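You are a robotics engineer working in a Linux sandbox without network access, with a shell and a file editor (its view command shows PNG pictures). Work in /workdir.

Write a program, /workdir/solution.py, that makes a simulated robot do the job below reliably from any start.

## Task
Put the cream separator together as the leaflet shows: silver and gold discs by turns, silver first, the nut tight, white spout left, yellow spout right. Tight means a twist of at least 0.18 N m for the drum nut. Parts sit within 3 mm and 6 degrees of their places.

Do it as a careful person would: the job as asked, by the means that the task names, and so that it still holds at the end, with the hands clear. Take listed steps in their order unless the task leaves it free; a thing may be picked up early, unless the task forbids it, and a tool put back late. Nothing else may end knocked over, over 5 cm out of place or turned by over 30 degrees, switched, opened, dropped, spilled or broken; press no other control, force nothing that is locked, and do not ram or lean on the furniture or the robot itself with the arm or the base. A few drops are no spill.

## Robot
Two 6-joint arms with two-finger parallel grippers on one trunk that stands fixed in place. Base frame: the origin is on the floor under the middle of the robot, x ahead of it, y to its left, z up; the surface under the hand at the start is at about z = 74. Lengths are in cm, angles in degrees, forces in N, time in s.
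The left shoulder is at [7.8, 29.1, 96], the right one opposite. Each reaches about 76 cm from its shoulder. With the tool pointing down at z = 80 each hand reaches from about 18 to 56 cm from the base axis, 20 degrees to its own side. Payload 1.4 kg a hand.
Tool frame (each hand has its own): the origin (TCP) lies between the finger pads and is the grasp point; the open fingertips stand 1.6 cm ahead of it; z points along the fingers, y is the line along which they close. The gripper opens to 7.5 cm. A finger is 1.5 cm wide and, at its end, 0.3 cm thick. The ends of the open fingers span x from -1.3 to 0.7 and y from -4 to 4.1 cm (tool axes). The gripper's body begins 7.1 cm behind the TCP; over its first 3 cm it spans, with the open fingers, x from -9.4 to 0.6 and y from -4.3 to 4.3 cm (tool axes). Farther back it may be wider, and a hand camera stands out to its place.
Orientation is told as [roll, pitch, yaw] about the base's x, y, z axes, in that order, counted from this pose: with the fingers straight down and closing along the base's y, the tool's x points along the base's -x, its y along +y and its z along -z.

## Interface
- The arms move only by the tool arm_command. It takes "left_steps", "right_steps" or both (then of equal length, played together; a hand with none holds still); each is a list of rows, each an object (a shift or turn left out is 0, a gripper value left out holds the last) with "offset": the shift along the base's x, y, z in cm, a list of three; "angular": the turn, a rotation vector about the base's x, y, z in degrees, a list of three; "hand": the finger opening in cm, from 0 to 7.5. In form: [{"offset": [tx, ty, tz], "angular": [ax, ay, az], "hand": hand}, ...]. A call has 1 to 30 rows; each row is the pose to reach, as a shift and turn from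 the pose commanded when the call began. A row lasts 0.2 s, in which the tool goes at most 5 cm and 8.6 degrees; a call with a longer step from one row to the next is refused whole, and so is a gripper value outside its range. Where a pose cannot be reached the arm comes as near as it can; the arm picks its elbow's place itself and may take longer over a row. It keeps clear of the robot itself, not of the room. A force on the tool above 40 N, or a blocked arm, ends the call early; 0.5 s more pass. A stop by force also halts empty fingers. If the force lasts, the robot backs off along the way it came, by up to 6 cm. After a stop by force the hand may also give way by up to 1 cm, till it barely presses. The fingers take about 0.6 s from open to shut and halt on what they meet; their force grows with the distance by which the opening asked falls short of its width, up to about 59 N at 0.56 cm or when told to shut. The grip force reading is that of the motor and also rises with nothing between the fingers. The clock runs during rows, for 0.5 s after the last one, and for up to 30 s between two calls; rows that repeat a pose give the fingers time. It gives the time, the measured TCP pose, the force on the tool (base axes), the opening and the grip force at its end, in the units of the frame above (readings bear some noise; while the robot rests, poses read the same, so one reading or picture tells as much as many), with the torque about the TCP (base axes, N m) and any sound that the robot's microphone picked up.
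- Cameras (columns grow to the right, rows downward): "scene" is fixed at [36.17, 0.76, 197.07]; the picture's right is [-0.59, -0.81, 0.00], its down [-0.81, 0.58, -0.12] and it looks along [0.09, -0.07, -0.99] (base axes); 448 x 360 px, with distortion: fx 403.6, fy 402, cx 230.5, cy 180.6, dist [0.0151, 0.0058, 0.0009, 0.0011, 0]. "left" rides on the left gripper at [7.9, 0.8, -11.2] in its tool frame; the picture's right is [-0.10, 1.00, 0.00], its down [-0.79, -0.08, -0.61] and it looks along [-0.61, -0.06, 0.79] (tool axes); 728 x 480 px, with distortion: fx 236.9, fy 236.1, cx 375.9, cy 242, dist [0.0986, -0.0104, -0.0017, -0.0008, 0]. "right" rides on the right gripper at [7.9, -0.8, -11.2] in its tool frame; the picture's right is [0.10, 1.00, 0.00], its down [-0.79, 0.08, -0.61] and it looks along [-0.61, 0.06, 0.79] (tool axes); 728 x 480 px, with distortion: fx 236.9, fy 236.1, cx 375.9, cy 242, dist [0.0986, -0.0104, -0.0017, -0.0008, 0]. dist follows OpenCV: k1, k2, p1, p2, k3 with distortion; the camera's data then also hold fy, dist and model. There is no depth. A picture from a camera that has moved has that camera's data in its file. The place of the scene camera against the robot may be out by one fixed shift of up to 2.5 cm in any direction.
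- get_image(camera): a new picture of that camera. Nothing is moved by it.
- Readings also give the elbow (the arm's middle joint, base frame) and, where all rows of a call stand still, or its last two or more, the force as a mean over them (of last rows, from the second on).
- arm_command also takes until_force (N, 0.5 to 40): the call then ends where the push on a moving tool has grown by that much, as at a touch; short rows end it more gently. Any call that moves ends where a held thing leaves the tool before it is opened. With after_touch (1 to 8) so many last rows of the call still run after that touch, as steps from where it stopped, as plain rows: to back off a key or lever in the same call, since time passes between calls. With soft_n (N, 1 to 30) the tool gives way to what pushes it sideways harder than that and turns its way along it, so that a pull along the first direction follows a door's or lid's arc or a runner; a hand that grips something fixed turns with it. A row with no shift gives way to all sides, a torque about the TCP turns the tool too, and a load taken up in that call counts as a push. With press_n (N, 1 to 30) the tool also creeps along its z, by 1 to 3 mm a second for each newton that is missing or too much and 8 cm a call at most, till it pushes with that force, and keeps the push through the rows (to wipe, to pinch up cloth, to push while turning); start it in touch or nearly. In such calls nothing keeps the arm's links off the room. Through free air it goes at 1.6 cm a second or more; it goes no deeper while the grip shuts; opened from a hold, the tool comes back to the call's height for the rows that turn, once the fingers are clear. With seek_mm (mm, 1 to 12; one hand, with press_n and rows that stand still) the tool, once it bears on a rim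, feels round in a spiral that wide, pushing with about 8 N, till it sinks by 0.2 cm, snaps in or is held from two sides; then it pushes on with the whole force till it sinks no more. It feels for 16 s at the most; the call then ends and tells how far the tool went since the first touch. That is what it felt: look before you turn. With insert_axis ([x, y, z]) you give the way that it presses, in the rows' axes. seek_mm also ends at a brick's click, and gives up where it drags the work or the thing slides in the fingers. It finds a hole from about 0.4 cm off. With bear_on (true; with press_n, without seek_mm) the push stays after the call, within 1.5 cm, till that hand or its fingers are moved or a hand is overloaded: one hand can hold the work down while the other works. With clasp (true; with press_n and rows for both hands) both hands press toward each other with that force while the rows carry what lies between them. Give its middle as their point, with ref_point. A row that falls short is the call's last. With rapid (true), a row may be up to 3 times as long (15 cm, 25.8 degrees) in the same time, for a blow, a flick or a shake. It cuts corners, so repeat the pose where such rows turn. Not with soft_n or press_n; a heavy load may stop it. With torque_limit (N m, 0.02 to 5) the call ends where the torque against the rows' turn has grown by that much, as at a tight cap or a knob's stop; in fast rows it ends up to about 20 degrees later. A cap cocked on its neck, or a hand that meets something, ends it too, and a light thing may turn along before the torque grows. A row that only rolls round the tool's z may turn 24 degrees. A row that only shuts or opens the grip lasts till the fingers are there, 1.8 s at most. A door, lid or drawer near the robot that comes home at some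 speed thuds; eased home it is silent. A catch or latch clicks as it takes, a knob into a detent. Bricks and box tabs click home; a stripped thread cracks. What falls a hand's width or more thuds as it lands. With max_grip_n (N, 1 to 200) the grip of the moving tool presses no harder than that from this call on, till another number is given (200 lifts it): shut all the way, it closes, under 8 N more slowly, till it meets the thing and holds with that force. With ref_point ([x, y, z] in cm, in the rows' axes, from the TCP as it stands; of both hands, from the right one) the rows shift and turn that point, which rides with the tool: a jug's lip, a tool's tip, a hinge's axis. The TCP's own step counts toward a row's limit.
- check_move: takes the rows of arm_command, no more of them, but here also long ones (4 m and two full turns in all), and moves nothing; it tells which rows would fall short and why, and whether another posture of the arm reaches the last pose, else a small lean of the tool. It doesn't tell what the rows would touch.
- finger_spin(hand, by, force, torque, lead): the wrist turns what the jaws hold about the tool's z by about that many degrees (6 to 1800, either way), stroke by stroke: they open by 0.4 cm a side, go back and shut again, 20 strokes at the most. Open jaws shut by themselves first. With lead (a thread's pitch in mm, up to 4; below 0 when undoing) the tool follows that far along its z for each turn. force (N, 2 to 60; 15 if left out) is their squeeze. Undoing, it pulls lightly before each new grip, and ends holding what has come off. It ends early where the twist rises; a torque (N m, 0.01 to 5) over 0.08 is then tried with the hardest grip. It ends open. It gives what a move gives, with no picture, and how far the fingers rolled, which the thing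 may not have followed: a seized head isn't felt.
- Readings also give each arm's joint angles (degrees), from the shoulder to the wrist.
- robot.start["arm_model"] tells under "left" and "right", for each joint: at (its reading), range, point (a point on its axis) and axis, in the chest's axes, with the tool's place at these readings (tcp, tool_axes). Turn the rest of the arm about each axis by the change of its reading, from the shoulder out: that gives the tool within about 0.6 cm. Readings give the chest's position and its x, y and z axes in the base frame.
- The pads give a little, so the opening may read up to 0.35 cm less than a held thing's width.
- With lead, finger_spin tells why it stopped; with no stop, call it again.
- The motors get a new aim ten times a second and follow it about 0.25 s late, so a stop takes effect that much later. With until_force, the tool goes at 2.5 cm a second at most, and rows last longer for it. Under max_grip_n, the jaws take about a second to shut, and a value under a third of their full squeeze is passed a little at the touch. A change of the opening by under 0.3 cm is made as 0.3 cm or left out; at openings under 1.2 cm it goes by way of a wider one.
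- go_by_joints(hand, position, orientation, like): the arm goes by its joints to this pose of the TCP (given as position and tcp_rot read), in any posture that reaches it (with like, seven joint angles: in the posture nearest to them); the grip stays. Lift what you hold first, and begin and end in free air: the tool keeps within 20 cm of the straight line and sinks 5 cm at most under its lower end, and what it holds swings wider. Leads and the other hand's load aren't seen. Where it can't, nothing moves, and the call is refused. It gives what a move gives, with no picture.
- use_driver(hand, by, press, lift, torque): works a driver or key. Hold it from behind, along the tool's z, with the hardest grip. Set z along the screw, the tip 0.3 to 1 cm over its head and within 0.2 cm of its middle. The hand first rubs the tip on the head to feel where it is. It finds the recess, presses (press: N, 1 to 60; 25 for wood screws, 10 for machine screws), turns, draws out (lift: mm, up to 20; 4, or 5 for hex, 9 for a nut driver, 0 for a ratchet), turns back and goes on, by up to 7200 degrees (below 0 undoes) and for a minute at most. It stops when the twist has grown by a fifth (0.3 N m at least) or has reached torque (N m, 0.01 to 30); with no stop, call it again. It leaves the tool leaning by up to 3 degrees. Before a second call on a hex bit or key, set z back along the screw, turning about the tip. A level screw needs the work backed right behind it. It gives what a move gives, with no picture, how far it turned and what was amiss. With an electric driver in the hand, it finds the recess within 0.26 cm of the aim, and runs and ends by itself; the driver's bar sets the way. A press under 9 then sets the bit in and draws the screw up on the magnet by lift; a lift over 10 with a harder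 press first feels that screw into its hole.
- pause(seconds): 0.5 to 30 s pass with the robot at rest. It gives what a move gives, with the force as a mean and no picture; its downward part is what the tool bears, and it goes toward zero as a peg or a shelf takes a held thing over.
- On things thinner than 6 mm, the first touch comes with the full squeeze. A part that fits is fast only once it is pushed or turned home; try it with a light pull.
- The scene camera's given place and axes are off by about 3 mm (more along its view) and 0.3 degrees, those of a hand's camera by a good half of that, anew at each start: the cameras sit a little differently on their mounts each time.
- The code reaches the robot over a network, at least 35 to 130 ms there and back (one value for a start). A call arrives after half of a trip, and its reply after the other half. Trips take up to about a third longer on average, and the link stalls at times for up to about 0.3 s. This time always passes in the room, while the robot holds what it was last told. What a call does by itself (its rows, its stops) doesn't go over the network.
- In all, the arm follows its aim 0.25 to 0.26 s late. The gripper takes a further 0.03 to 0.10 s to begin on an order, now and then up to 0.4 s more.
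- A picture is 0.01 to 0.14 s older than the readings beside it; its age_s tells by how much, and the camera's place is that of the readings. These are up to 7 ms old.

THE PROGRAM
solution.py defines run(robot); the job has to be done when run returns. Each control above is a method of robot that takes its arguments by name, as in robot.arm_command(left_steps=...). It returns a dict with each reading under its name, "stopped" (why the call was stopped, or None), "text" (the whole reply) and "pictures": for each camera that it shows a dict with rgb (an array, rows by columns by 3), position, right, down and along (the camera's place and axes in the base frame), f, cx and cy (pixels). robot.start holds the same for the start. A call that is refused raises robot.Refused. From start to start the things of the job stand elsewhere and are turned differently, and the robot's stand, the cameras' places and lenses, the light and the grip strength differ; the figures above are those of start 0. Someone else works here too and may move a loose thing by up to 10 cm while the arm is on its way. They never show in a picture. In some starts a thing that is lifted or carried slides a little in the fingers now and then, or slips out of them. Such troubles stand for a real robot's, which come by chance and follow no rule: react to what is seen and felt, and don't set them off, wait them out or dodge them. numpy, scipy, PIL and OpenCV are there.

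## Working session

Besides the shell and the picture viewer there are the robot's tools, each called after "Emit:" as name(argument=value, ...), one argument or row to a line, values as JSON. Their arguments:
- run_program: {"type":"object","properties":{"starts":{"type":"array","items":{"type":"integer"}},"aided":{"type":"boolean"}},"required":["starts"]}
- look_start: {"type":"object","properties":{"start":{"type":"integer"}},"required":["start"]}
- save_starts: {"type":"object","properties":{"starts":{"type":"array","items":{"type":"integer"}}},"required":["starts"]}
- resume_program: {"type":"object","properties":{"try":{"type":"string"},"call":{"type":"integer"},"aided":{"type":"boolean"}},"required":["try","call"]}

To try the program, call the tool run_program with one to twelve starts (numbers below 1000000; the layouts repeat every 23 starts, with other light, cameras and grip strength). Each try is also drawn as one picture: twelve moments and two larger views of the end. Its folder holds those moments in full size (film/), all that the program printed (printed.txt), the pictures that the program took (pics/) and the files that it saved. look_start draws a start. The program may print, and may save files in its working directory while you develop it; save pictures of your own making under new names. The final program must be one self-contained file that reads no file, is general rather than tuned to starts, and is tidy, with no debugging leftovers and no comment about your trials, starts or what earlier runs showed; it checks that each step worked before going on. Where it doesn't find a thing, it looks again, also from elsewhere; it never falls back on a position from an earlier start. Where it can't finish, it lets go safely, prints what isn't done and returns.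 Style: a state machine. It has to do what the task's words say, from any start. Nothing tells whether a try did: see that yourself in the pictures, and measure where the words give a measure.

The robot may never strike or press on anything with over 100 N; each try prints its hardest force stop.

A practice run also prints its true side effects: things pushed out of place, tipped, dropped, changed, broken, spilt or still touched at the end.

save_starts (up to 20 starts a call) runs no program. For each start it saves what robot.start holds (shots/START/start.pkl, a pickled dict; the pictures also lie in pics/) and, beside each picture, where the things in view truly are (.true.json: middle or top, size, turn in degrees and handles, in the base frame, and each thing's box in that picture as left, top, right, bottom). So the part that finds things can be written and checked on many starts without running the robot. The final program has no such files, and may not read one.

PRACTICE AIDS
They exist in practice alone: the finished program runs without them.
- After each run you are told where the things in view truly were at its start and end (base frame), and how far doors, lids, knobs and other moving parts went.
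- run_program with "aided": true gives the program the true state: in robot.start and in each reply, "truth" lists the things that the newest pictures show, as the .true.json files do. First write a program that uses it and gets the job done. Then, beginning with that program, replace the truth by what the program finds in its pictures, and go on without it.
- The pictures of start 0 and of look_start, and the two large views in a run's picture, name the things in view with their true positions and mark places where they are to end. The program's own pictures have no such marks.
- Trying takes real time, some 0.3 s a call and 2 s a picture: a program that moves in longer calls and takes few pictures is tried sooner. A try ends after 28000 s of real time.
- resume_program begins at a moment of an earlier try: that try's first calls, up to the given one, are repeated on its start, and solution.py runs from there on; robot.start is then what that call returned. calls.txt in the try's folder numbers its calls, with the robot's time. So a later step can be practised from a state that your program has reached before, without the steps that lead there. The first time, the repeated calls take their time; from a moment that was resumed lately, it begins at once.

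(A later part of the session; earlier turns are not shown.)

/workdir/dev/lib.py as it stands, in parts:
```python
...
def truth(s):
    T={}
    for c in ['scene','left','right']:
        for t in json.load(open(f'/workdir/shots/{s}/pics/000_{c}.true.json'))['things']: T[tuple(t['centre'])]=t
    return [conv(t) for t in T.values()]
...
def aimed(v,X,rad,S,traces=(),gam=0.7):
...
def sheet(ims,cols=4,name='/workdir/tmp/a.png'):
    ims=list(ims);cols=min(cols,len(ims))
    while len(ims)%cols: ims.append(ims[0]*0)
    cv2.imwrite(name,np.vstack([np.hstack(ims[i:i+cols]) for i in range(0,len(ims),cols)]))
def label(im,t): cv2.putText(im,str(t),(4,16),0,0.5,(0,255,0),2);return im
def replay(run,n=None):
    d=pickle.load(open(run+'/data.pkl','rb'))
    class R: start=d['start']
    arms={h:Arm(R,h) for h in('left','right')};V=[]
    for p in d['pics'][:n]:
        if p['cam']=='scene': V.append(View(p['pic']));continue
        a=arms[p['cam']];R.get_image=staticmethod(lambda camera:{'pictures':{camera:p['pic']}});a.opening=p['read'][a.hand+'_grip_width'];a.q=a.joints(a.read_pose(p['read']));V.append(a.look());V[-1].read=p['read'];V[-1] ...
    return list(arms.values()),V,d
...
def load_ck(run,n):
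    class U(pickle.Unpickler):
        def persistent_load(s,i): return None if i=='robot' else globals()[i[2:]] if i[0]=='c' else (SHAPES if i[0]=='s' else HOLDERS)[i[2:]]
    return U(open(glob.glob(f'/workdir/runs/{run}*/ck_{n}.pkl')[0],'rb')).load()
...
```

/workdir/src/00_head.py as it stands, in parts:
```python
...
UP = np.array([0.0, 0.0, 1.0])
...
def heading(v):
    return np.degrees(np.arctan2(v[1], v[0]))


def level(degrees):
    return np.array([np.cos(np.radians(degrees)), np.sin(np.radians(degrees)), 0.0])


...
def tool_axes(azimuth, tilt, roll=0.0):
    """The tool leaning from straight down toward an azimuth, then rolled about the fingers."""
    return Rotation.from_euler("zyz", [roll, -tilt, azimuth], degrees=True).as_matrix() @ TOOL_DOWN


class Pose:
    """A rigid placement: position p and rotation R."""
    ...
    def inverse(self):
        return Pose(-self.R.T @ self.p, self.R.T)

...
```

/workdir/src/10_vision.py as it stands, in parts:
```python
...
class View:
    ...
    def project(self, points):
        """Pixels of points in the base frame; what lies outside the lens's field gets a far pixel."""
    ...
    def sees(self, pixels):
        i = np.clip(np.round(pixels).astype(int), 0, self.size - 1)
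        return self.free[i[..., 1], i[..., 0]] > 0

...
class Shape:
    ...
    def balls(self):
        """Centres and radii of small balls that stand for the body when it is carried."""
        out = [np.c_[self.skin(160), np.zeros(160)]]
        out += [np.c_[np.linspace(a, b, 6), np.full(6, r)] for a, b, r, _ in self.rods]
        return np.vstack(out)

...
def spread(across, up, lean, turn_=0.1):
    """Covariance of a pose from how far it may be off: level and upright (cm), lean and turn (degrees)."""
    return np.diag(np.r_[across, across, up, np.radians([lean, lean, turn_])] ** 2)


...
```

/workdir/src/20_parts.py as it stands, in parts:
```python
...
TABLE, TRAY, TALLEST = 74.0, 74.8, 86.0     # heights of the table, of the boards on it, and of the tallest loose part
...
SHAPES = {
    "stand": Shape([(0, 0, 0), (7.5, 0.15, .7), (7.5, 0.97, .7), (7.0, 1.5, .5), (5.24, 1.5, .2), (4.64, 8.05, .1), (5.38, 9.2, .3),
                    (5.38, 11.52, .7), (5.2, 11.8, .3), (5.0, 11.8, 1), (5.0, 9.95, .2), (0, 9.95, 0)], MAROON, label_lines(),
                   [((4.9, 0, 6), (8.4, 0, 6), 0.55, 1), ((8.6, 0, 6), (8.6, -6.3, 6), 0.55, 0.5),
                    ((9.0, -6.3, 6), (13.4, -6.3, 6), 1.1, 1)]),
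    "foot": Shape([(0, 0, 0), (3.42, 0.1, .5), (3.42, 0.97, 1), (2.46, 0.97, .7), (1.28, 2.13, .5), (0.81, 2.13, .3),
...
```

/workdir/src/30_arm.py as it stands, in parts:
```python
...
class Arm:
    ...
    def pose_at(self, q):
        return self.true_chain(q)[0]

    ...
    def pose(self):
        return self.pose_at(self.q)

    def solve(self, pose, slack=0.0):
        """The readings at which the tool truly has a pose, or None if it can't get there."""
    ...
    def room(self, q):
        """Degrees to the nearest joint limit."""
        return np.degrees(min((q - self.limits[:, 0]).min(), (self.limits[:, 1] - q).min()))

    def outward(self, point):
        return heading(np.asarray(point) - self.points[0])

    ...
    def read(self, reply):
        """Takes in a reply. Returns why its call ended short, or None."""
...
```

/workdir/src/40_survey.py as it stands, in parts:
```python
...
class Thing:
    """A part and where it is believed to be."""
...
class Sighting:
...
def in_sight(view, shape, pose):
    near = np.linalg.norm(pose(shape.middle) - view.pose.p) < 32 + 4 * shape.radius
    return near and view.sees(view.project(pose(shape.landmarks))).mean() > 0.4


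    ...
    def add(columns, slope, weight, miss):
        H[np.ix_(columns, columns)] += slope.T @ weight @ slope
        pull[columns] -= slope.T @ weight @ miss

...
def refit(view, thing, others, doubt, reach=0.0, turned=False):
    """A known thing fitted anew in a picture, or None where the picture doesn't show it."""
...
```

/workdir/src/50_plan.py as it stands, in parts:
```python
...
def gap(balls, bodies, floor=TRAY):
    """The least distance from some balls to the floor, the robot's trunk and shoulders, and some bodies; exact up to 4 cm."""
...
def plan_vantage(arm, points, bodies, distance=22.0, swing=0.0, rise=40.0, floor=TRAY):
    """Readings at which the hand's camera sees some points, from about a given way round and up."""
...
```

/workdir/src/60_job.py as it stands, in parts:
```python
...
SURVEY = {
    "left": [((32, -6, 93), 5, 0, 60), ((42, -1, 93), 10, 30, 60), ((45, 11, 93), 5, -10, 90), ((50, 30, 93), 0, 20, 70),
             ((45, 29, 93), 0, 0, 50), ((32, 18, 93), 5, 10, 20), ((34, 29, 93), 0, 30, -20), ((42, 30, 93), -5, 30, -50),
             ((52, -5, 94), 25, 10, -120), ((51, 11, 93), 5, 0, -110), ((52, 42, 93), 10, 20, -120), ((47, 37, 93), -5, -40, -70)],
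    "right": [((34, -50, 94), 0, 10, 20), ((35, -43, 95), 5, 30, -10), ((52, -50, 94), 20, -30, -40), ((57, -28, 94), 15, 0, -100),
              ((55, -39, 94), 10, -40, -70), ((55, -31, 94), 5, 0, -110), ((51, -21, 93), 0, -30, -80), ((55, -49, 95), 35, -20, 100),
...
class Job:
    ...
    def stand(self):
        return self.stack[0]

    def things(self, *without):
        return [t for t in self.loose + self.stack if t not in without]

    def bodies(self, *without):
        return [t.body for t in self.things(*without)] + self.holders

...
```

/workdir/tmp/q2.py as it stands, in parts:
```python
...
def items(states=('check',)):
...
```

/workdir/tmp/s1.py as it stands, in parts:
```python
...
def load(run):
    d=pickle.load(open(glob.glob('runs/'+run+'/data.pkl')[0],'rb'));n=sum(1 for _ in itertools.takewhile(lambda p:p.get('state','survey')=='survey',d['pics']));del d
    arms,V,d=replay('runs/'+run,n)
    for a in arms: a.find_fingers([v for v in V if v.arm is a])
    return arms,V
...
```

```bash
cd /workdir; export OMP_NUM_THREADS=1 OPENBLAS_NUM_THREADS=1; cat dev/pic.py; python3 - <<'E'
import pickle,numpy as np
d=pickle.load(open('runs/053_start117/data.pkl','rb'))
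for i,p in enumerate(d['pics']):
    if p['call']>965: 
        st=[t for t in p['things'] if t[0]=='stand'][0][1]
        print(i,p['call'],p['state'],p['held'] and p['held'][0],(p['pose'][0]-st).round(0))
E
```

```text
import sys,pickle,cv2,numpy as np,glob
# pic.py run idx,.. [scale cols x0,y0,x1,y1] : pictures with fitted traces
d=pickle.load(open(glob.glob('/workdir/runs/'+sys.argv[1]+'*/data.pkl')[0],'rb'))
A=sys.argv+[None]*5
idx=[int(x) for x in A[2].split(',')];sc=float(A[3] or 1);cols=int(A[4] or 2);box=[int(x) for x in (A[5] or '0,0,728,330').split(',')]
ims=[]
for i in idx:
    p=d['pics'][i];im=p['pic']['rgb'][:,:,::-1]
    if im.shape[1]!=728: im=np.pad(im,((0,120),(0,280),(0,0)))
    im=cv2.resize((255*(im[box[1]:box[3],box[0]:box[2]]/255.)**.8).astype(np.uint8),None,fx=sc,fy=sc,interpolation=cv2.INTER_CUBIC)
    F=p.get('fits',[]) if not A[6] else []
    for (m,px),c in zip(F[-3:],[(255,0,255),(0,255,0),(255,255,0)]):
        for u in (px-box[:2]+.5)*sc-.5: cv2.circle(im,(int(u[0]*8),int(u[1]*8)),7,c,-1,cv2.LINE_AA,3)
    cv2.putText(im,'%d %s %s'%(i,p.get('state',''),[float(f[0]) for f in F[-3:]]),(5,16),0,0.5,(0,255,0),2);ims.append(im)
while len(ims)%cols: ims.append(ims[0]*0)
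cv2.imwrite('/workdir/tmp/a.png',np.vstack([np.hstack(ims[i:i+cols]) for i in range(0,len(ims),cols)]))
235 966 centre yellow [ -6. -11.  29.]
236 968 centre yellow [ -6. -11.  29.]
237 972 check None [ -8. -11.  34.]
238 974 check None [-24.  -2.  38.]
239 978 pick None [ 13. -26.  11.]
240 981 pick None [ 16. -26.   9.]
241 986 pick chamber [ 17. -27.  10.]
242 990 line_up chamber [-11. -11.  27.]
243 996 centre chamber [-11. -11.  26.]
244 1000 check None [-14. -12.  29.]
245 1004 pick None [ 9. -9. 16.]
246 1006 pick None [ 9. -8. 14.]
247 1011 pick float [10. -7. 15.]
248 1015 line_up float [-9. -7. 36.]
249 1019 lower float [-9. -7. 33.]
250 1025 centre float [-9. -7. 32.]
251 1029 check None [-11.  -8.  37.]
252 1033 pick None [ 14. -44.  10.]
253 1035 pick None [ 17. -43.   8.]
254 1040 pick bowl [ 20. -43.  11.]
255 1043 line_up bowl [ -4. -32.   9.]
256 1059 check_aside None [ -6. -24.  17.]
257 1061 check_aside None [-14. -42.  20.]
258 1065 pick None [-11. -40.  20.]
259 1067 pick None [-10. -41.  18.]
260 1072 pick bowl [ -9. -42.  18.]
261 1076 line_up bowl [ -9. -12.  39.]
262 1082 centre bowl [ -9. -12.  38.]
263 1086 check None [-11. -13.  42.]
264 1090 pick None [-14. -24.  21.]
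265 1093 pick None [-12. -24.  18.]
266 1098 pick plug [-11. -25.  19.]
267 1102 line_up plug [-11.  -8.  44.]
268 1112 check None [-14.  -9.  43.]
269 1114 check None [-15.  -1.  43.]
```

```bash
cd /workdir; python3 dev/pic.py 053_start117 238,242,244,261,263,269 1 2
```

```text
(no output)
```

View /workdir/tmp/a.png

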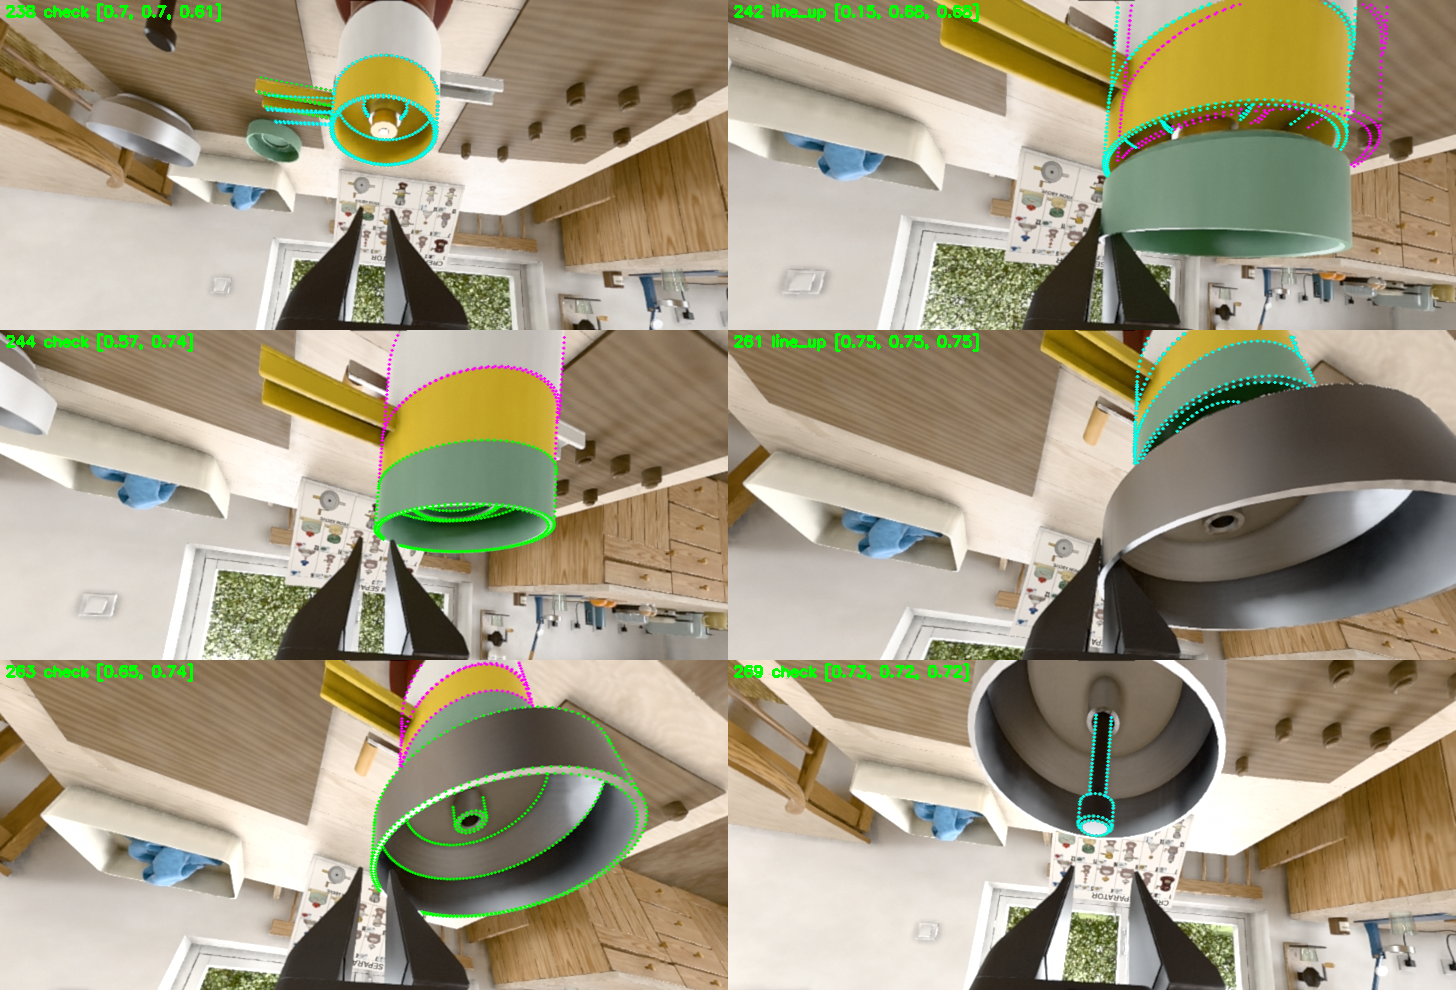

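```bash
cd /workdir; export OMP_NUM_THREADS=1 OPENBLAS_NUM_THREADS=1; cat > tmp/r7.py <<'E'
exec(open('/workdir/dev/lib.py').read())
for f in sorted(glob.glob('runs/053*'))[:12]:
    n=[l.split()[0] for l in open(f+'/log.txt') if 'STATE choose 19' in l][0]
    J=load_ck(f[5:],n);st=J.stand.pose;print(f,st.p)
    pts=st(np.array([r*level(a)+z*UP for r,z in((7.5,0.5),(5.85,12),(5.85,20),(8,28)) for a in range(0,360,60)]))
    for arm in J.arms:
        o=[]
        for swing in(-45,0,45):
            try:
                q=plan_vantage(arm,pts,J.bodies(),24,swing,20);c=arm.pose_at(q)*arm.mount;d=c.p-st.p
                o.append('h%4.0f r%3.0f z%3.0f seen %.2f'%(heading(-d),np.hypot(*d[:2]),d[2],arm.lens.sees(arm.lens.project(c.inverse()(pts))).mean()))
            except NoWay: o.append('none')
        print('  ',arm.hand[0],' | '.join(o))
E
time python3 tmp/r7.py
```

```text
runs/053_start109 [35.   -7.44 74.07]
   l h -97 r 33 z 27 seen 0.96 | h -52 r 33 z 27 seen 0.96 | h  -7 r 33 z 27 seen 0.92
   r h  -7 r 33 z 27 seen 0.96 | h  38 r 27 z 37 seen 0.96 | h  83 r 33 z 27 seen 0.92
runs/053_start116 [37.24 -1.98 74.1 ]
   l h -91 r 33 z 27 seen 0.96 | h -46 r 30 z 33 seen 0.96 | h  -1 r 33 z 27 seen 0.92
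   r h  -3 r 33 z 27 seen 0.92 | h  42 r 30 z 33 seen 0.96 | h  87 r 33 z 27 seen 0.96
runs/053_start117 [37.41 -8.86 73.99]
   l h -96 r 33 z 27 seen 0.96 | h -51 r 33 z 27 seen 0.96 | h  -6 r 33 z 27 seen 0.92
   r h -11 r 33 z 27 seen 0.96 | h  34 r 30 z 33 seen 0.96 | h  79 r 33 z 27 seen 0.92
runs/053_start118 [ 36.76 -10.34  74.22]
   l h -98 r 33 z 27 seen 0.96 | h -53 r 33 z 27 seen 0.96 | h  -8 r 33 z 27 seen 0.92
   r h -12 r 33 z 27 seen 0.96 | h  33 r 30 z 33 seen 0.96 | h  78 r 33 z 27 seen 0.92
runs/053_start119 [35.68 -9.19 74.14]
   l h -98 r 33 z 27 seen 0.96 | h -53 r 33 z 27 seen 0.96 | h  -8 r 33 z 27 seen 0.92
   r h -10 r 33 z 27 seen 0.96 | h  35 r 27 z 37 seen 0.96 | h  80 r 33 z 27 seen 0.92
runs/053_start120 [37.91 -8.82 74.15]
   l h -96 r 33 z 27 seen 0.96 | h -51 r 33 z 27 seen 0.96 | h  -6 r 33 z 27 seen 0.92
   r h -11 r 33 z 27 seen 0.96 | h  34 r 30 z 33 seen 0.96 | h  79 r 33 z 27 seen 0.92
runs/053_start121 [35.07 -8.88 74.01]
   l h -98 r 33 z 27 seen 0.96 | h -53 r 33 z 27 seen 0.96 | h  -8 r 33 z 27 seen 0.92
   r h  -9 r 33 z 27 seen 0.96 | h  36 r 27 z 37 seen 0.96 | h  81 r 33 z 27 seen 0.92
runs/053_start122 [38.44 -8.35 73.85]
   l h -95 r 33 z 27 seen 0.96 | h -50 r 33 z 27 seen 0.96 | h  -5 r 33 z 27 seen 0.92
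   r h -11 r 33 z 27 seen 0.96 | h  34 r 30 z 33 seen 0.96 | h  79 r 33 z 27 seen 0.92
runs/053_start123 [37.47 -9.02 74.28]
   l h -96 r 33 z 27 seen 0.96 | h -51 r 33 z 27 seen 0.96 | h  -6 r 33 z 27 seen 0.92
   r h -11 r 33 z 27 seen 0.96 | h  34 r 30 z 33 seen 0.96 | h  79 r 33 z 27 seen 0.92
runs/053_start124 [34.2  -8.59 74.32]
   l h -99 r 33 z 27 seen 0.96 | h -54 r 33 z 27 seen 0.96 | h  -9 r 33 z 27 seen 0.92
   r h  -8 r 33 z 27 seen 0.96 | h  37 r 30 z 33 seen 0.96 | h  82 r 33 z 27 seen 0.92
runs/053_start125 [34.62 -6.72 74.21]
   l h -97 r 33 z 27 seen 0.96 | h -52 r 33 z 27 seen 0.96 | h  -7 r 33 z 27 seen 0.92
   r h  -6 r 33 z 27 seen 0.96 | h  39 r 30 z 33 seen 0.96 | h  84 r 33 z 27 seen 0.96
runs/053_start126 [37.8  -8.96 74.05]
   l h -96 r 33 z 27 seen 0.96 | h -51 r 33 z 27 seen 0.96 | h  -6 r 33 z 27 seen 0.92
   r h -12 r 33 z 27 seen 0.96 | h  33 r 30 z 33 seen 0.96 | h  78 r 33 z 27 seen 0.92
real	0m3.032s
user	0m2.491s
sys	0m0.462s
```

```bash
cd /workdir; for s in 109 116 117 118 119 120 121 122 123 124 125 126; do echo == $s; grep -v "^stand at\|^by hand\|^tight\|^calls\|^The cream" runs/053_start$s/printed.txt | cut -c1-140; done; awk '$1>=801 && $1<=1059' runs/053_start121/log.txt | cut -c1-140 | head -90
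```

```text
== 109
pick: the hood isn't where it was
refound hood [38.32 20.44 74.79] [ 0. -0.  1.] from [44.36 21.87 74.75]
== 116
pick: the neck isn't where it was
refound neck [39.1  29.73 74.84] [-0.01  0.    1.  ] from [34.17 36.86 74.97]
MISSED nut 0
== 117
search: the silver wasn't found
search: the silver wasn't found
refound silver [63.97 13.84 75.95] [ 0.01 -0.01  1.  ] from [0. 0. 0.]
== 118
== 119
== 120
carry: the left arm was stopped on its way: stopped in row 7 (left hand): the held thing left the tool; the commanded pose is now the measur
refound hood [49.21  2.28 74.03] [0.01 0.   1.  ] from [48.05  0.67 87.6 ]
pick: the right arm was stopped: stopped in row 4 (right hand): the held thing left the tool; the commanded pose is now the measured one
refound plug [ 38.76 -35.09  74.86] [ 0.01 -0.    1.  ] from [ 39.2  -35.19  77.78]
== 121
pick: the foot isn't where it was
refound foot [35.83 17.67 74.87] [0.01 0.   1.  ] from [36.37 11.25 74.82]
== 122
pick: the neck isn't where it was
refound neck [38.69 19.78 75.05] [-0.01 -0.    1.  ] from [37.63 29.57 75.01]
== 123
carry: the foot can't be set down as it is held
carry: the foot can't be set down as it is held
carry: the foot can't be set down as it is held
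carry: the left arm was stopped on its way: stopped in row 5 (left hand): the held thing left the tool; the commanded pose is now the measur
refound foot [35.66  7.88 75.05] [ 0.02 -0.21  0.98] from [36.87  7.8  84.21]
search: the silver wasn't found
refound silver [64.25 14.43 75.88] [0.01 0.01 1.  ] from [0. 0. 0.]
== 124
carry: the left arm was stopped on its way: stopped in row 6 (left hand): the held thing left the tool; the commanded pose is now the measur
refound silver [49.48 41.75 76.1 ] [0. 0. 1.] from [52.53 37.32 86.96]
== 125
pick: the left arm was stopped: stopped in row 6 (left hand): the held thing left the tool; the commanded pose is now the measured one
refound neck [32.3  31.58 75.  ] [ 0. -0.  1.] from [32.01 31.76 77.62]
carry: the right arm was stopped on its way: stopped in row 9 (right hand): the held thing left the tool; the commanded pose is now the meas
refound chamber [ 68.56 -22.8   74.22] [0.11 0.01 0.99] from [ 62.62 -19.86  90.48]
== 126
801   stack [-0.01  0.24  0.05] lean 0.3 m 0.68 w 184 [0.04 0.05 0.05]
801 placed chamber [-0.06 -0.04  0.02] lean 0.6 off 0.0 m 0.75 w 370
801 STATE choose 17 pic 166
801 STATE pick 17 pic 166
801 pick float right [ 31.55 -24.25  74.87] tilt 55.00 
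1045   seen float [ 0.04 -0.12  0.  ] m 0.79 lean 0.3
1049   seen float [-0.1   0.17  0.03] m 0.80 lean 0.4
1050   at grip [-0.19  0.1  -0.05] None
1051   at grip [ 0.13 -0.02  0.08] None
1052   width 1.46
1055   held m 0.72 w 90 shown 0.79
1055   in hand [ 0.01  0.03 -0.06] [-0.05  0.06 -0.17] o 1.46
1055 STATE carry 17 pic 169
1058 STATE line_up 17 pic 169
1059   held m 0.67 w 91 shown 0.79
1059   in hand [-0.   -0.02 -0.01] [ 0.2  -0.58 -0.32] o 1.46
1059   stack [-0.33  0.11 -0.05] lean 0.7 m 0.69 w 396 [0.03 0.03 0.01]
1059   lined [ 0.08  0.   -0.05] lean 1.15
```

```bash
cd /workdir; export OMP_NUM_THREADS=1 OPENBLAS_NUM_THREADS=1; cat > tmp/r8.py <<'E'
exec(open('/workdir/dev/lib.py').read())
d=pickle.load(open('runs/053_start121/data.pkl','rb'))
for n in list(range(801,812))+list(range(1036,1046)):
    name,k,r=d['log'][n-1];print(n,name,len(k.get('right_steps',[])),r.get('time'),r.get('right_position'),r.get('right_joint angles'),r.get('stopped'))
for s in(120,126):
    d=pickle.load(open(f'runs/053_start{s}/data.pkl','rb'))
    for n,(name,k,r) in enumerate(d['log'],1):
        if r.get('stopped'): print(s,n,name,r['stopped'][:100],r['left_ft_force'],r['right_ft_force'])
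E
python3 tmp/r8.py; grep -n "" runs/053_start123/log.txt | awk -F'[: ]' '$2<330' | grep -E "foot|in hand|STATE (carry|put|try|set|rec)|held" | cut -c1-150 | head -40
```

```text
801 get_image 0 None None None None
802 arm_command 30 1392.8 [34.91, -12.72, 109.28] [32.0, -18.0, 0.0, 105.7, 42.3, 93.7, 4.7] None
803 arm_command 30 1399.3 [34.46, -11.71, 115.79] [34.1, -21.4, 0.0, 99.5, 41.5, 94.0, 4.8] None
804 arm_command 30 1406.0 [33.08, -11.52, 122.52] [35.9, -25.0, 0.0, 93.5, 40.4, 94.3, 4.7] None
805 arm_command 30 1412.5 [30.67, -12.08, 129.12] [37.9, -28.4, 0.0, 87.4, 39.4, 94.9, 4.9] None
806 arm_command 30 1419.2 [27.23, -13.65, 135.76] [40.0, -31.9, 0.0, 80.8, 38.4, 95.2, 5.1] None
807 arm_command 30 1425.8 [23.28, -16.23, 141.38] [41.3, -35.3, 0.0, 74.7, 37.6, 95.1, 5.3] None
808 arm_command 30 1432.4 [20.8, -17.95, 144.28] [42.9, -37.0, 0.0, 71.1, 37.1, 95.7, 5.2] None
809 arm_command 30 1439.0 [19.98, -18.23, 145.01] [43.6, -37.5, 0.0, 70.5, 36.7, 95.3, 5.8] None
810 arm_command 30 1445.7 [19.69, -18.43, 145.17] [45.0, -38.0, 0.0, 70.6, 36.4, 96.6, 5.6] None
811 arm_command 30 1452.3 [19.52, -18.55, 145.38] [45.3, -38.1, 0.0, 70.5, 36.2, 96.7, 5.3] None
1036 arm_command 30 2937.0 [40.34, -26.3, 101.56] [-9.0, -21.4, 0.0, 134.1, 16.9, 44.2, -71.4] None
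1037 arm_command 30 2943.6 [39.14, -27.27, 97.99] [-12.1, -19.9, 0.0, 139.2, 15.7, 41.5, -75.5] None
1038 arm_command 30 2950.2 [37.72, -28.14, 94.87] [-15.6, -18.0, 0.0, 143.5, 15.3, 38.5, -80.3] None
1039 arm_command 30 2956.8 [36.03, -28.65, 91.97] [-18.7, -16.2, 0.0, 148.2, 14.3, 35.8, -84.7] None
1040 arm_command 30 2963.4 [33.77, -28.83, 89.3] [-22.3, -14.8, 0.0, 153.5, 13.4, 32.7, -88.7] None
1041 arm_command 30 2970.0 [31.65, -28.71, 87.08] [-25.6, -12.9, 0.0, 158.0, 12.9, 29.9, -93.2] None
1042 arm_command 14 2973.4 [29.07, -29.51, 81.5] [-28.2, 4.8, 0.0, 153.2, 19.1, 34.1, -91.9] None
1043 go_by_joints 0 2974.2 [28.82, -29.52, 81.52] [-28.0, 4.5, 0.0, 152.9, 20.5, 34.8, -92.0] None
1044 arm_command 2 2975.4 [28.76, -29.59, 81.49] [-28.3, 4.5, 0.0, 152.9, 20.7, 34.9, -92.1] None
1045 get_image 0 None None None None
120 59 arm_command stopped in row 1 (right hand): the force on the tool passed its limit at 40 N (the readings are from [0.2, 0.6, -0.2] [-2.1, -1.5, -0.3]
120 508 arm_command stopped in row 7 (left hand): the held thing left the tool; the commanded pose is now the measured o [0.8, -0.4, 0.6] [0.0, 0.3, 0.5]
120 912 arm_command stopped in row 4 (right hand): the held thing left the tool; the commanded pose is now the measured  [-0.2, 0.3, -0.5] [0.6, -0.4, -1.2]
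126 482 arm_command stopped in row 1 (left hand): the force on the tool passed its limit at 40 N (the readings are from  [1.0, 0.2, 0.6] [0.0, 0.5, 0.3]
1:51 found 19 [('stand', [54.2, -9.5, 74.1], 1), ('yellow', [49.5, -29.0, 74.8], 1), ('chamber', [68.7, -30.7, 74.5], 1), ('neck', [37.0, 21.8, 75.0],
102:196 pick foot left [34.93 10.33 74.99] tilt 20.00 
103:201   seen foot [-0.03  0.15  0.12] m 0.71 lean 0.9
104:203   seen foot [-0.05  0.01  0.05] m 0.73 lean 1.0
107:208   held m 0.70 w 209 shown 0.85
108:208   in hand [1.16 0.07 1.77] [-0.32 -0.78  0.46] o 1.51
109:208 STATE carry 1 pic 51
110:208 STATE recover 1 pic 51
111:208 STATE try_again 1 pic 51
112:212   held m 0.73 w 209 shown 0.85
113:212   in hand [-0.01 -0.01  0.03] [ 0.04 -0.   -0.03] o 1.51
114:212 STATE carry 1 pic 52
115:212 STATE recover 1 pic 52
116:212 STATE try_again 1 pic 52
117:214   held m 0.75 w 209 shown 0.85
118:214   in hand [ 0. -0. -0.] [-0.01  0.01  0.03] o 1.51
119:214 STATE carry 1 pic 53
120:214 STATE recover 1 pic 53
121:214 STATE put_aside 1 pic 53
122:214 STATE carry 1 pic 53
124:217   held m 0.76 w 208 shown 0.85
125:217   in hand [-0.   -0.    0.01] [-0.   -0.04 -0.02] o 1.51
141:235 pick foot left [34.53 10.49 75.28] tilt 20.00 
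142:239   seen foot [ 0.06  0.06 -0.11] m 0.75 lean 0.8
143:241   seen foot [-0.05  0.02 -0.  ] m 0.73 lean 1.0
146:246   held m 0.72 w 219 shown 0.80
147:246   in hand [-0.01  0.04 -0.05] [-0.38 -0.11 -0.1 ] o 1.54
148:246 STATE carry 1 pic 59
149:247 STATE recover 1 pic 59
152:258 refound foot [35.66  7.88 75.05] [ 0.02 -0.21  0.98] from [36.87  7.8  84.21]
155:262 pick foot left [35.51  7.97 75.14] tilt 20.00 
156:266   seen foot [ 0.1  -0.07 -0.17] m 0.72 lean 11.9
157:268   seen foot [ 0.   -0.09  0.01] m 0.76 lean 11.8
160:273   held m 0.76 w 219 shown 0.80
161:273   in hand [-0.14  0.   -0.12] [0.16 0.14 0.14] o 1.54
162:273 STATE carry 1 pic 68
164:276   held m 0.80 w 219 shown 0.80
165:276   in hand [ 0.    0.   -0.02] [ 0.01 -0.07 -0.01] o 1.54
168:280   held m 0.79 w 219 shown 0.80
169:280   in hand [-0. -0. -0.] [ 0.01 -0.08 -0.02] o 1.54
```

```bash
cd /workdir; export OMP_NUM_THREADS=1 OPENBLAS_NUM_THREADS=1; cat > tmp/r8.py <<'E'
exec(open('/workdir/dev/lib.py').read())
for s,c in((120,59),(126,482)):
    d=pickle.load(open(f'runs/053_start{s}/data.pkl','rb'))
    for n in range(c-2,c+3):
        name,k,r=d['log'][n-1];h='left' if 'left_steps' in k else 'right';print(s,n,name,{a:(len(b),b[-1].get('hand')) if 'steps' in a else b for a,b in k.items()},r.get(h+'_position'),r.get(h+'_ft_force'),r.get(h+'_grip_width'),(r.get('stopped') or '')[:300])
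    print(''.join(l for l in open(f'runs/053_start{s}/log.txt') if c-8<=int(l.split()[0])<=c+3))
import collections
C=collections.Counter()
for f in glob.glob('runs/05[23]*/data.pkl'):
    d=pickle.load(open(f,'rb'));run=0
    for name,k,r in d['log']:
        n=len(k.get('left_steps',k.get('right_steps',[])))
        run+=n
        if n<30:
            if run>=60: C[run//20*20]+=1
            run=0
print(sorted(C.items()))
E
python3 tmp/r8.py
```

```text
120 57 get_image {'camera': 'right'} None None None 
120 58 arm_command {'right_steps': (10, None), 'until_force': 12} [52.49, -3.5, 86.4] [-2.7, -0.4, 0.4] 3.0 
120 59 arm_command {'right_steps': (2, 0.0), 'max_grip_n': 200} [52.49, -3.46, 86.37] [-2.1, -1.5, -0.3] 0.54 stopped in row 1 (right hand): the force on the tool passed its limit at 40 N (the readings are from after the stop); the commanded pose is now the measured one
120 60 arm_command {'right_steps': (2, 0.0), 'max_grip_n': 200} [52.51, -3.5, 86.38] [-0.3, -1.0, -0.3] 0.54 
120 61 arm_command {'right_steps': (3, None)} [52.09, -2.98, 86.55] [8.5, 0.1, -5.9] 0.54 
51 found 20 [('stand', [52.7, -9.0, 74.0], 0), ('chamber', [66.6, -34.1, 74.5], 1), ('neck', [36.9, 22.4, 74.9], 1), ('yellow', [50.4, -28.7, 74.7], 0), ('gold', [45.7, 23.1, 76.1], 0), ('silver', [54.4, 23.8, 76.1], 0), ('gold', [35.5, 39.8, 76.2], 0), ('silver', [44.9, 31.8, 76.1], 0), ('float', [37.3, -27.1, 74.9], 1), ('gold', [53.6, 32.5, 76.1], 0), ('silver', [62.6, 22.9, 76.0], 0), ('gold', [44.2, 40.5, 76.1], 0), ('silver', [52.9, 41.2, 76.1], 0), ('silver', [63.3, 13.9, 76.0], 0), ('bowl', [58.9, -54.6, 74.8], 1), ('white', [37.1, -51.1, 74.9], 1), ('foot', [35.0, 11.3, 74.9], 0), ('hood', [50.5, 10.4, 74.7], 0), ('nut', [32.0, 33.6, 74.8], 0), ('plug', [38.9, -35.2, 74.9], 0)]
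51 STATE choose 1 pic 24
51 STATE move_stand 1 pic 24
51 stroke right [52.73 -9.01 73.99] -10.14 -> [47.22 -8.91 73.99] 41.86 tilt 29.00
55   seen stand [-0.02  0.24  0.1 ] m 0.68 lean 0.7
57   seen stand [-0.09 -0.07 -0.11] m 0.69 lean 0.7
58   at grip [ 0.   -0.03  0.01] None
61   miss [-0.41 -0.36 -0.17] [-1.27  0.82  2.54] F [ 8.5  0.1 -5.9] [-7.86  1.49  0.  ] 6.00 0.54
62   miss [-0.4  -0.47 -0.11] [-1.49  1.27  2.06] F [ 9.8  2.6 -0.3] [-9.17 -0.19  0.  ] 5.55 0.54

126 480 get_image {'camera': 'left'} None None None 
126 481 arm_command {'left_steps': (10, None), 'until_force': 12} [39.57, 28.51, 77.98] [-0.3, -0.4, 1.3] 5.0 
126 482 arm_command {'left_steps': (2, 0.0), 'max_grip_n': 30} [39.76, 28.56, 78.0] [1.0, 0.2, 0.6] 2.43 stopped in row 1 (left hand): the force on the tool passed its limit at 40 N (the readings are from after the stop); the commanded pose is now the measured one
126 483 arm_command {'left_steps': (2, 0.0), 'max_grip_n': 30} [39.77, 28.51, 78.0] [0.3, 0.0, 0.1] 2.39 
126 484 arm_command {'left_steps': (6, None)} [39.81, 28.42, 80.86] [0.4, 1.2, -0.6] 2.39 
474   stack [-0.1  -0.1   0.15] lean 0.5 m 0.69 w 332 [0.03 0.04 0.03]
474 placed silver [-0.01  0.07 -0.06] lean 0.2 off 0.0 m 0.77 w 84
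474 STATE choose 11 pic 101
474 STATE pick 11 pic 101
474 pick neck left [39.89 28.53 74.92] tilt 30.00 
478   seen neck [0.07 0.16 0.04] m 0.87 lean 1.1
480   seen neck [-0.04 -0.03 -0.05] m 0.88 lean 1.5
481   at grip [-0.08 -0.01 -0.06] None
483   width 2.39

[(60, 3), (7200, 1)]
```

```bash
cd /workdir; sed -n 1,160p src/40_survey.py
```

```text
# ---------------------------------------------------------------- finding the parts, and calibrating the arms on them

SHOWN = 0.44    # the share of a part's outline that the pictures have to show


class Thing:
    """A part and where it is believed to be."""

    def __init__(self, kind, pose):
        self.kind, self.shape, self.pose = kind, SHAPES[kind], pose
        self.home = Pose(pose.p) if pose.p.any() and pose.axis[2] > 0.998 else None     # where it stood upright at first
        self.sightings = []
        self.failures = []          # the tool's axes in the grips that came to nothing

    @property
    def body(self):
        return self.shape, self.pose

    @property
    def toppled(self):
        return self.pose.axis[2] < 0.6

    @property
    def lowest(self):
        """The height of its lowest point."""
        return self.pose.p[2] - self.shape.laid(self.pose.R).p[2]

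    @property
    def lies_flat(self):
        """Whether it is a disc that is off its peg, so that the fingertips can't get under its rim."""
        return PINCHES[self.kind].tip < 0 and self.pose.p[2] < TRAY + 0.6

    @property
    def pinch(self):
        return PINCHES[self.kind]._replace(tip=0.25, level=0.35) if self.lies_flat else PINCHES[self.kind]

    def overlaps(self, shape, pose):
        """Whether another body would stand in the same place."""
        return np.linalg.norm((pose(shape.middle) - self.pose(self.shape.middle))[:2]) < 0.8 * (shape.radius + self.shape.radius)


class Sighting:
    """A part's pose as one picture shows it, kept in the camera's frame."""

    def __init__(self, kind, fit):
        self.kind, self.view = kind, fit.view
        self.local = fit.view.pose.inverse() * fit.pose
        axes = np.kron(np.eye(2), fit.view.pose.R)
        self.information = axes.T @ fit.information @ axes
        self.worth = (fit.match - 0.35) * np.sqrt(fit.weight)

    @property
    def pose(self):
        return self.view.pose * self.local


def hiders_of(view, pose, things):
    """The bodies that may stand between the camera and a place."""
    sight = pose.p - view.pose.p
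    near = []
    for thing in things:
        to = thing.pose(thing.shape.middle) - view.pose.p
        nearest = to - sight * np.clip(to @ sight / (sight @ sight), 0, 1)
        if np.linalg.norm(nearest) < thing.shape.radius + thing.shape.height / 2 + 5:
            near.append(thing.body)
    return near


def convincing(fit, shape, least=0.45, beyond_doubt=1.0):
    colour = fit.view.share(shape.colour, fit.pose(shape.skin(60)))[0]
    return fit.match > least and fit.weight > 12 and fit.shown > 0.4 and (colour > 0.3 or fit.match > beyond_doubt)


def in_sight(view, shape, pose):
    near = np.linalg.norm(pose(shape.middle) - view.pose.p) < 32 + 4 * shape.radius
    return near and view.sees(view.project(pose(shape.landmarks))).mean() > 0.4


def detect(view, kind):
    """Sightings of one kind of part by its colour, in a picture whose place is only roughly known."""
    shape, found = SHAPES[kind], []
    for guess in colour_peaks(view, shape, Pose(UP * REST[kind]), WORK_AREA, COUNTS[kind] + 2):
        guess, score = align(view, shape, guess, 0.7 + 0.15 * shape.radius, 2.5)
        if score > 0.1:
            fit = max((Fit(view, [(shape, Pose())], guess, spread(1.5, 1.5, 6), blurs=blurs) for blurs in (BLURS, WIDE_BLURS[1:])),
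                      key=lambda f: f.match)
            if convincing(fit, shape) and abs(fit.pose.p[2] - REST[kind]) < 3.5:
                found.append(Sighting(kind, fit))
    return found


def gather(sightings, reach):
    """Groups sightings into things; of those that claim one place or exceed their number, the best seen stay."""
    groups, things = [], []
    for s in sorted(sightings, key=lambda s: -s.worth):
        near = [t for t in groups if t.kind == s.kind and np.linalg.norm(t.pose.p - s.pose.p) < reach]
        if not near:
            near = [Thing(s.kind, s.pose)]
            groups += near
        if all(other.view is not s.view for other in near[0].sightings):
            near[0].sightings.append(s)
    for t in sorted(groups, key=lambda t: -sum(s.worth for s in t.sightings)):
        if sum(o.kind == t.kind for o in things) < COUNTS[t.kind] and not any(o.overlaps(*t.body) for o in things):
            things.append(t)
    return things


def confirm(views, thing, others):
    """Fits a thing in each picture that ought to show it, and keeps the sightings. Returns how well they do, from 0 to 1."""
    others = [t for t in others if t is not thing]
    fits = [Fit(view, [(thing.shape, Pose())], thing.pose, spread(0.5, 0.5, 2, 2), hiders_of(view, thing.pose, others))
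            for view in views if in_sight(view, *thing.body)]
    thing.sightings = [Sighting(thing.kind, fit) for fit in fits if convincing(fit, thing.shape, 0.4)]
    return np.mean([fit.match for fit in fits if fit.shown > 0.4]) if len(thing.sightings) > 1 else 0.0


def outline_peaks(views, shape, rests, known, area, step=0.3, tile=20):
    """The free places in an area where the outline of a body resting in one of some ways shows best in all pictures, best first."""
    xs, ys = (np.arange(low + step * tile / 2, high + step * tile / 2, step * tile) for low, high in area)
    shifts = np.c_[(np.indices((tile, tile)).reshape(2, -1).T - (tile - 1) / 2) * step, np.zeros(tile * tile)]
    score = np.zeros((len(rests), len(xs), tile, len(ys), tile), np.float32)
    for (i, x), (j, y) in itertools.product(enumerate(xs), enumerate(ys)):
        middle = Pose((x, y, rests[0].p[2]))
        near = [(view, hiders_of(view, middle, known)) for view in views if in_sight(view, shape, rests[0].shifted((x, y, 0)))]
        for k, rest in enumerate(rests if len(near) > 1 else ()):
            scores = [shift_scores(view, shape, rest.shifted((x, y, 0)), shifts, hiders) for view, hiders in near]
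            score[k, i, :, j] = np.divide(*sum(scores)).reshape(tile, tile) * len(scores) / (len(scores) + 1)
    score = score.reshape(len(rests), len(xs) * tile, -1)
    best = score.max(0)
    peaks = np.argwhere((best == cv2.dilate(best, np.ones((11, 11), np.uint8))) & (best > 0.07))
    for i, j in sorted(peaks, key=lambda peak: -best[tuple(peak)]):
        pose = rests[score[:, i, j].argmax()].shifted(shifts[0] + (xs[0] + step * i, ys[0] + step * j, 0))
        shares = [view.share(shape.colour, pose(shape.skin(60)))[0] for view in views if in_sight(view, shape, pose)]
        if len(shares) > 1 and np.mean(shares) > 0.25 and not any(t.overlaps(shape, pose) for t in known):
            yield pose


def fit_all(views, kind, guess, others):
    """A thing near a guess as all pictures show it; it may lean, as on the edge of a board."""
    shape = SHAPES[kind]
    first, *more = [view for view in views if in_sight(view, shape, guess)]
    hiders = [t.body for t in others if np.linalg.norm(t.pose.p - guess.p) < 12 + t.shape.extent]
    leans = [guess.turned(turn(0.2 * level(a)), guess(shape.middle / 3)) for a in range(0, 360, 60)]
    fits = [Fit(first, [(shape, Pose())], guess, spread(1, 0.7, 12, 12), hiders, blurs=WIDE_BLURS[1:], more=more)]
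    if fits[0].match < 0.55:
        fits += [Fit(first, [(shape, Pose())], lean, spread(1, 0.7, 12, 12), hiders, blurs=WIDE_BLURS[3:], more=more) for lean in leans]
    return Thing(kind, max(fits, key=lambda fit: fit.match).pose)


def find(views, kind, known, ways, area=WORK_AREA):
    """The parts of one kind that are missing among known things, as far as some well placed pictures show them.

    The ways in which they may rest are groups of poses, which are tried one after the other."""
    wanted, found = COUNTS[kind] - sum(t.kind == kind for t in known), []
    for rests in ways:
        if len(found) < wanted:
            guesses = itertools.islice(outline_peaks(views, SHAPES[kind], rests, known + found, area), wanted + min(len(rests), 4))
            things = [fit_all(views, kind, guess, known) for guess in guesses]
```

```bash
cd /workdir; export OMP_NUM_THREADS=1 OPENBLAS_NUM_THREADS=1; cat > tmp/r9.py <<'E'
exec(open('/workdir/dev/lib.py').read())
ims=[]
for run,X in(('053_start117',[63.97,13.84,76.1]),('053_start123',[64.25,14.43,76.1])):
    J=load_ck(run,[l.split()[0] for l in open(f'runs/{run}/log.txt') if 'STATE choose 1 ' in l][0])
    arms,V,d=replay('runs/'+run,24);k=0
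    for i,v in enumerate(V):
        a=J.left if v.arm.hand=='left' else J.right;v.pose=a.pose_at(v.q)*a.mount;v.arm=a
        P=Pose(X)
        if in_sight(v,SHAPES['silver'],P) and k<8:
            k+=1;t=Thing('silver',P);f=refit(v,t,J.things(),spread(.5,.2,1),1.0)
            ims.append(label(aimed(v,np.add(X,[0,0,.8]),6,180),'%d d%.0f %s'%(i,np.linalg.norm(v.pose.p-X),f and '%.2f'%f.match)))
    while len(ims)%8: ims.append(ims[0]*0)
sheet(ims,8)
E
python3 tmp/r9.py
```

```text
(no output)
```

View /workdir/tmp/a.png

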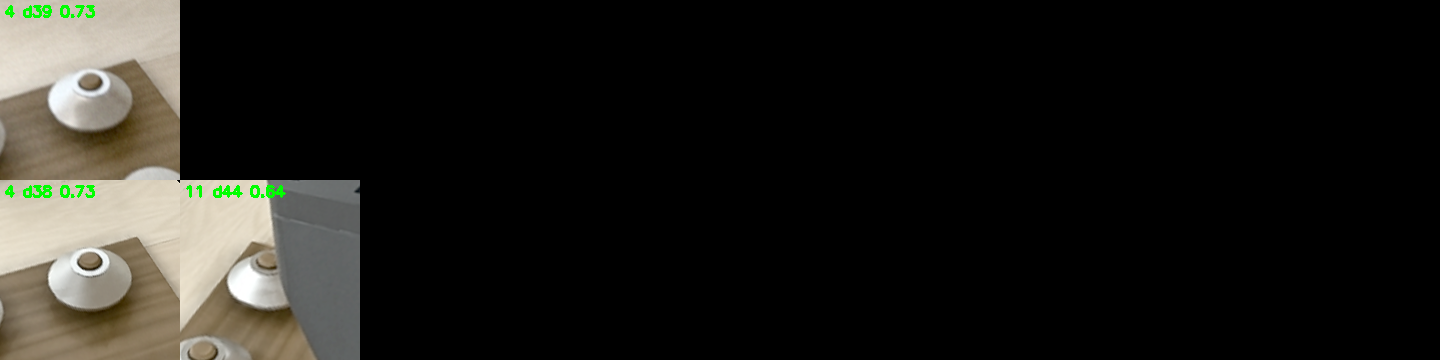

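```bash
cd /workdir; export OMP_NUM_THREADS=1 OPENBLAS_NUM_THREADS=1; cat > tmp/s1.py <<'E'
exec(open('/workdir/dev/lib.py').read())
run='053_start117'
J=load_ck(run,[l.split()[0] for l in open(f'runs/{run}/log.txt') if 'STATE choose 1 ' in l][0])
def view(arm,e):
    place,tilt,swing,roll=e;q=arm.solve(Pose(place,tool_axes(arm.outward(place)+swing,tilt,roll)))
    if q is None: return None
    v=copy.copy(arm.lens);v.pose=arm.pose_at(q)*arm.mount;v.q=q;return v
V=[view(a,e) for a in J.arms for e in SURVEY[a.hand]];print([v is None for v in V])
sh=SHAPES['silver']
def cover(V,x,y): return sum(in_sight(v,sh,Pose((x,y,76))) and v.sees(v.project(Pose((x,y,76))(sh.landmarks))).mean()>.9 for v in V if v)
if __name__=='__main__':
    print('   ',' '.join('%3d'%y for y in range(60,-73,-5)))
    for x in range(80,24,-4): print('%3d'%x,' '.join('%3d'%cover(V,x,y) for y in range(60,-73,-5)))
    P=np.array([[*t[1].p[:2]] for s in range(23) if os.path.exists(f'shots/{s}') for t in truth(s) if t[0] in('silver','gold')]);print(len(P),P.min(0),P.max(0))
    print(sorted([(int(cover(V,*p)),p.round().tolist()) for p in P])[:40])
E
python3 tmp/s1.py
```

```text
[False, False, False, False, False, False, False, False, False, False, False, False, False, False, False, False, False, False, False, False, False, False, False, False]
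     60  55  50  45  40  35  30  25  20  15  10   5   0  -5 -10 -15 -20 -25 -30 -35 -40 -45 -50 -55 -60 -65 -70
 80   0   0   1   1   1   2   1   1   0   0   0   0   0   0   0   0   2   3   4   3   2   2   2   2   1   1   1
 76   0   0   1   1   2   2   2   2   0   0   0   0   0   1   1   2   4   4   4   4   4   3   3   5   4   2   2
 72   0   0   1   2   2   3   2   3   2   0   1   1   2   2   2   3   5   5   4   5   4   4   5   5   5   4   3
 68   0   0   1   1   2   3   2   3   2   1   1   2   2   4   5   3   4   5   4   5   5   5   5   5   5   4   3
 64   0   0   2   3   3   2   2   5   3   1   3   4   3   4   5   5   5   5   3   3   6   6   5   4   4   4   3
 60   0   1   2   3   3   3   4   6   4   3   3   6   4   5   5   5   5   5   3   4   6   4   5   4   4   4   3
 56   0   1   4   4   5   5   5   7   6   6   5   5   6   6   5   6   5   4   5   6   7   9   8   6   5   3   3
 52   0   2   3   4   5   5   5   7   5   6   6   5   5   5   4   5   6   4   4   5   7   8   7   7   5   3   2
 48   0   1   3   4   5   5   5   7   6   6   4   5   6   4   4   5   7   7   7   6   6   6   6   6   5   3   1
 44   0   2   4   5   4   6   6   6   6   7   6   6   4   5   4   3   8   8   7   6   5   5   6   7   5   4   2
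 40   0   2   3   6   5   8   8   8   8   8   7   7   5   5   4   4   6   7   6   6   6   4   6   5   5   4   2
 36   1   2   3   5   6   8   7   8   8   8   7   7   6   4   3   4   5   6   7   7   6   6   6   4   4   4   3
 32   1   2   4   6   6   7   7   7   7   7   6   7   6   3   3   4   5   5   8   7   8   5   4   4   4   4   2
 28   0   2   3   5   6   6   6   7   6   6   6   7   3   3   3   2   2   4   6   7   4   4   2   3   2   2   1
207 [29.1  7. ] [66.7 52.7]
[(1, [62.0, 14.0]), (1, [63.0, 13.0]), (1, [63.0, 14.0]), (1, [63.0, 15.0]), (1, [63.0, 16.0]), (1, [64.0, 14.0]), (1, [64.0, 14.0]), (1, [65.0, 14.0]), (2, [35.0, 53.0]), (2, [52.0, 53.0]), (2, [62.0, 16.0]), (2, [64.0, 18.0]), (2, [66.0, 27.0]), (2, [67.0, 18.0]), (3, [34.0, 51.0]), (3, [42.0, 50.0]), (3, [43.0, 51.0]), (3, [44.0, 53.0]), (3, [46.0, 47.0]), (3, [49.0, 46.0]), (3, [49.0, 48.0]), (3, [50.0, 46.0]), (3, [51.0, 48.0]), (3, [51.0, 50.0]), (3, [58.0, 45.0]), (3, [59.0, 16.0]), (3, [60.0, 17.0]), (3, [60.0, 46.0]), (3, [61.0, 12.0]), (3, [61.0, 34.0]), (3, [63.0, 18.0]), (4, [32.0, 48.0]), (4, [42.0, 42.0]), (4, [44.0, 40.0]), (4, [44.0, 43.0]), (4, [44.0, 44.0]), (4, [45.0, 45.0]), (4, [46.0, 47.0]), (4, [47.0, 44.0]), (4, [48.0, 34.0])]
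```

```bash
cd /workdir; export OMP_NUM_THREADS=1 OPENBLAS_NUM_THREADS=1; cat > tmp/s2.py <<'E'
__name__='x';exec(open('tmp/s1.py').read())
G=[(x,y) for x in range(30,75,4) for y in range(-8,60,4)]
G=[g for g in G if np.hypot(g[0]-6,g[1]-30)<68]
base=np.array([cover(V,*g) for g in G])
W=np.array([1.0 if np.hypot(g[0]-6,g[1]-30)<63 and g[1]<55 else .4 for g in G])
L=np.array([Pose((x,y,76))(sh.landmarks) for x,y in G]);M=np.array([(x,y,76.85) for x,y in G])
def cov(v): return (v.sees(v.project(L)).mean(1)>.9)&(np.linalg.norm(M-v.pose.p,axis=1)<38)
C=[]
for e in itertools.product(itertools.product(range(48,65,4),range(0,50,6),(94,)),range(5,41,10),range(-30,31,15),range(-60,61,30)):
    v=view(J.left,e)
    if v and J.left.room(v.q)>6 and abs(np.degrees(v.q[4])-90)<40 and gap(J.left.balls(v.q),[],TALLEST)>3: C.append((e,cov(v),v.q))
print(len(C))
for k in range(2):
    sc=[(W*0.45**(base+c)).sum() for e,c,q in C]
    for i in np.argsort(sc)[:4]: print(C[i][0],round(sc[i],2),np.degrees(C[i][2]).round())
    base=base+C[int(np.argmin(sc))][1];print()
for v in V[:12]: print(np.degrees(v.q).round())
E
python3 tmp/s2.py
```

```text
[False, False, False, False, False, False, False, False, False, False, False, False, False, False, False, False, False, False, False, False, False, False, False, False]
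1600
((52, 42, 94), 15, 15, 30) 8.24 [-16.  43.  55.  70.  95.  43.]
((52, 42, 94), 15, 30, 30) 8.4 [-16.  42.  56.  71.  99.  58.]
((56, 36, 94), 25, 15, 0) 8.43 [-5. 43. 56. 60. 99. 15.]
((56, 42, 94), 25, 30, 30) 8.5 [-13.  43.  57.  62. 104.  58.]

((56, 36, 94), 25, 15, 0) 6.36 [-5. 43. 56. 60. 99. 15.]
((52, 48, 94), 15, 15, 60) 6.43 [-24.  42.  57.  69.  95.  71.]
((48, 48, 94), 15, 15, 60) 6.47 [-26.  32.  73.  63.  95.  71.]
((60, 36, 94), 35, 0, 0) 6.5 [-6. 42. 61. 45. 92.  0.]

[49. 44. 54. 79. 91. 55.]
[37. 42. 59. 73. 96. 86.]
[20. 37. 67. 74. 90. 74.]
[-5. 42. 59. 82. 92. 85.]
[-2. 36. 69. 78. 92. 46.]
[ 22.  10. 105.  63.  92.  26.]
[  2.  14. 100.  68.  92.   9.]
[  2.  36.  70.  82.  89. -19.]
[  43.   52.   47.   60.   98. -106.]
[  28.   47.   51.   80.   92. -105.]
[ -7.  39.  65.  70.  96. -93.]
[  -2.   36.   69.   82.   94. -103.]
```

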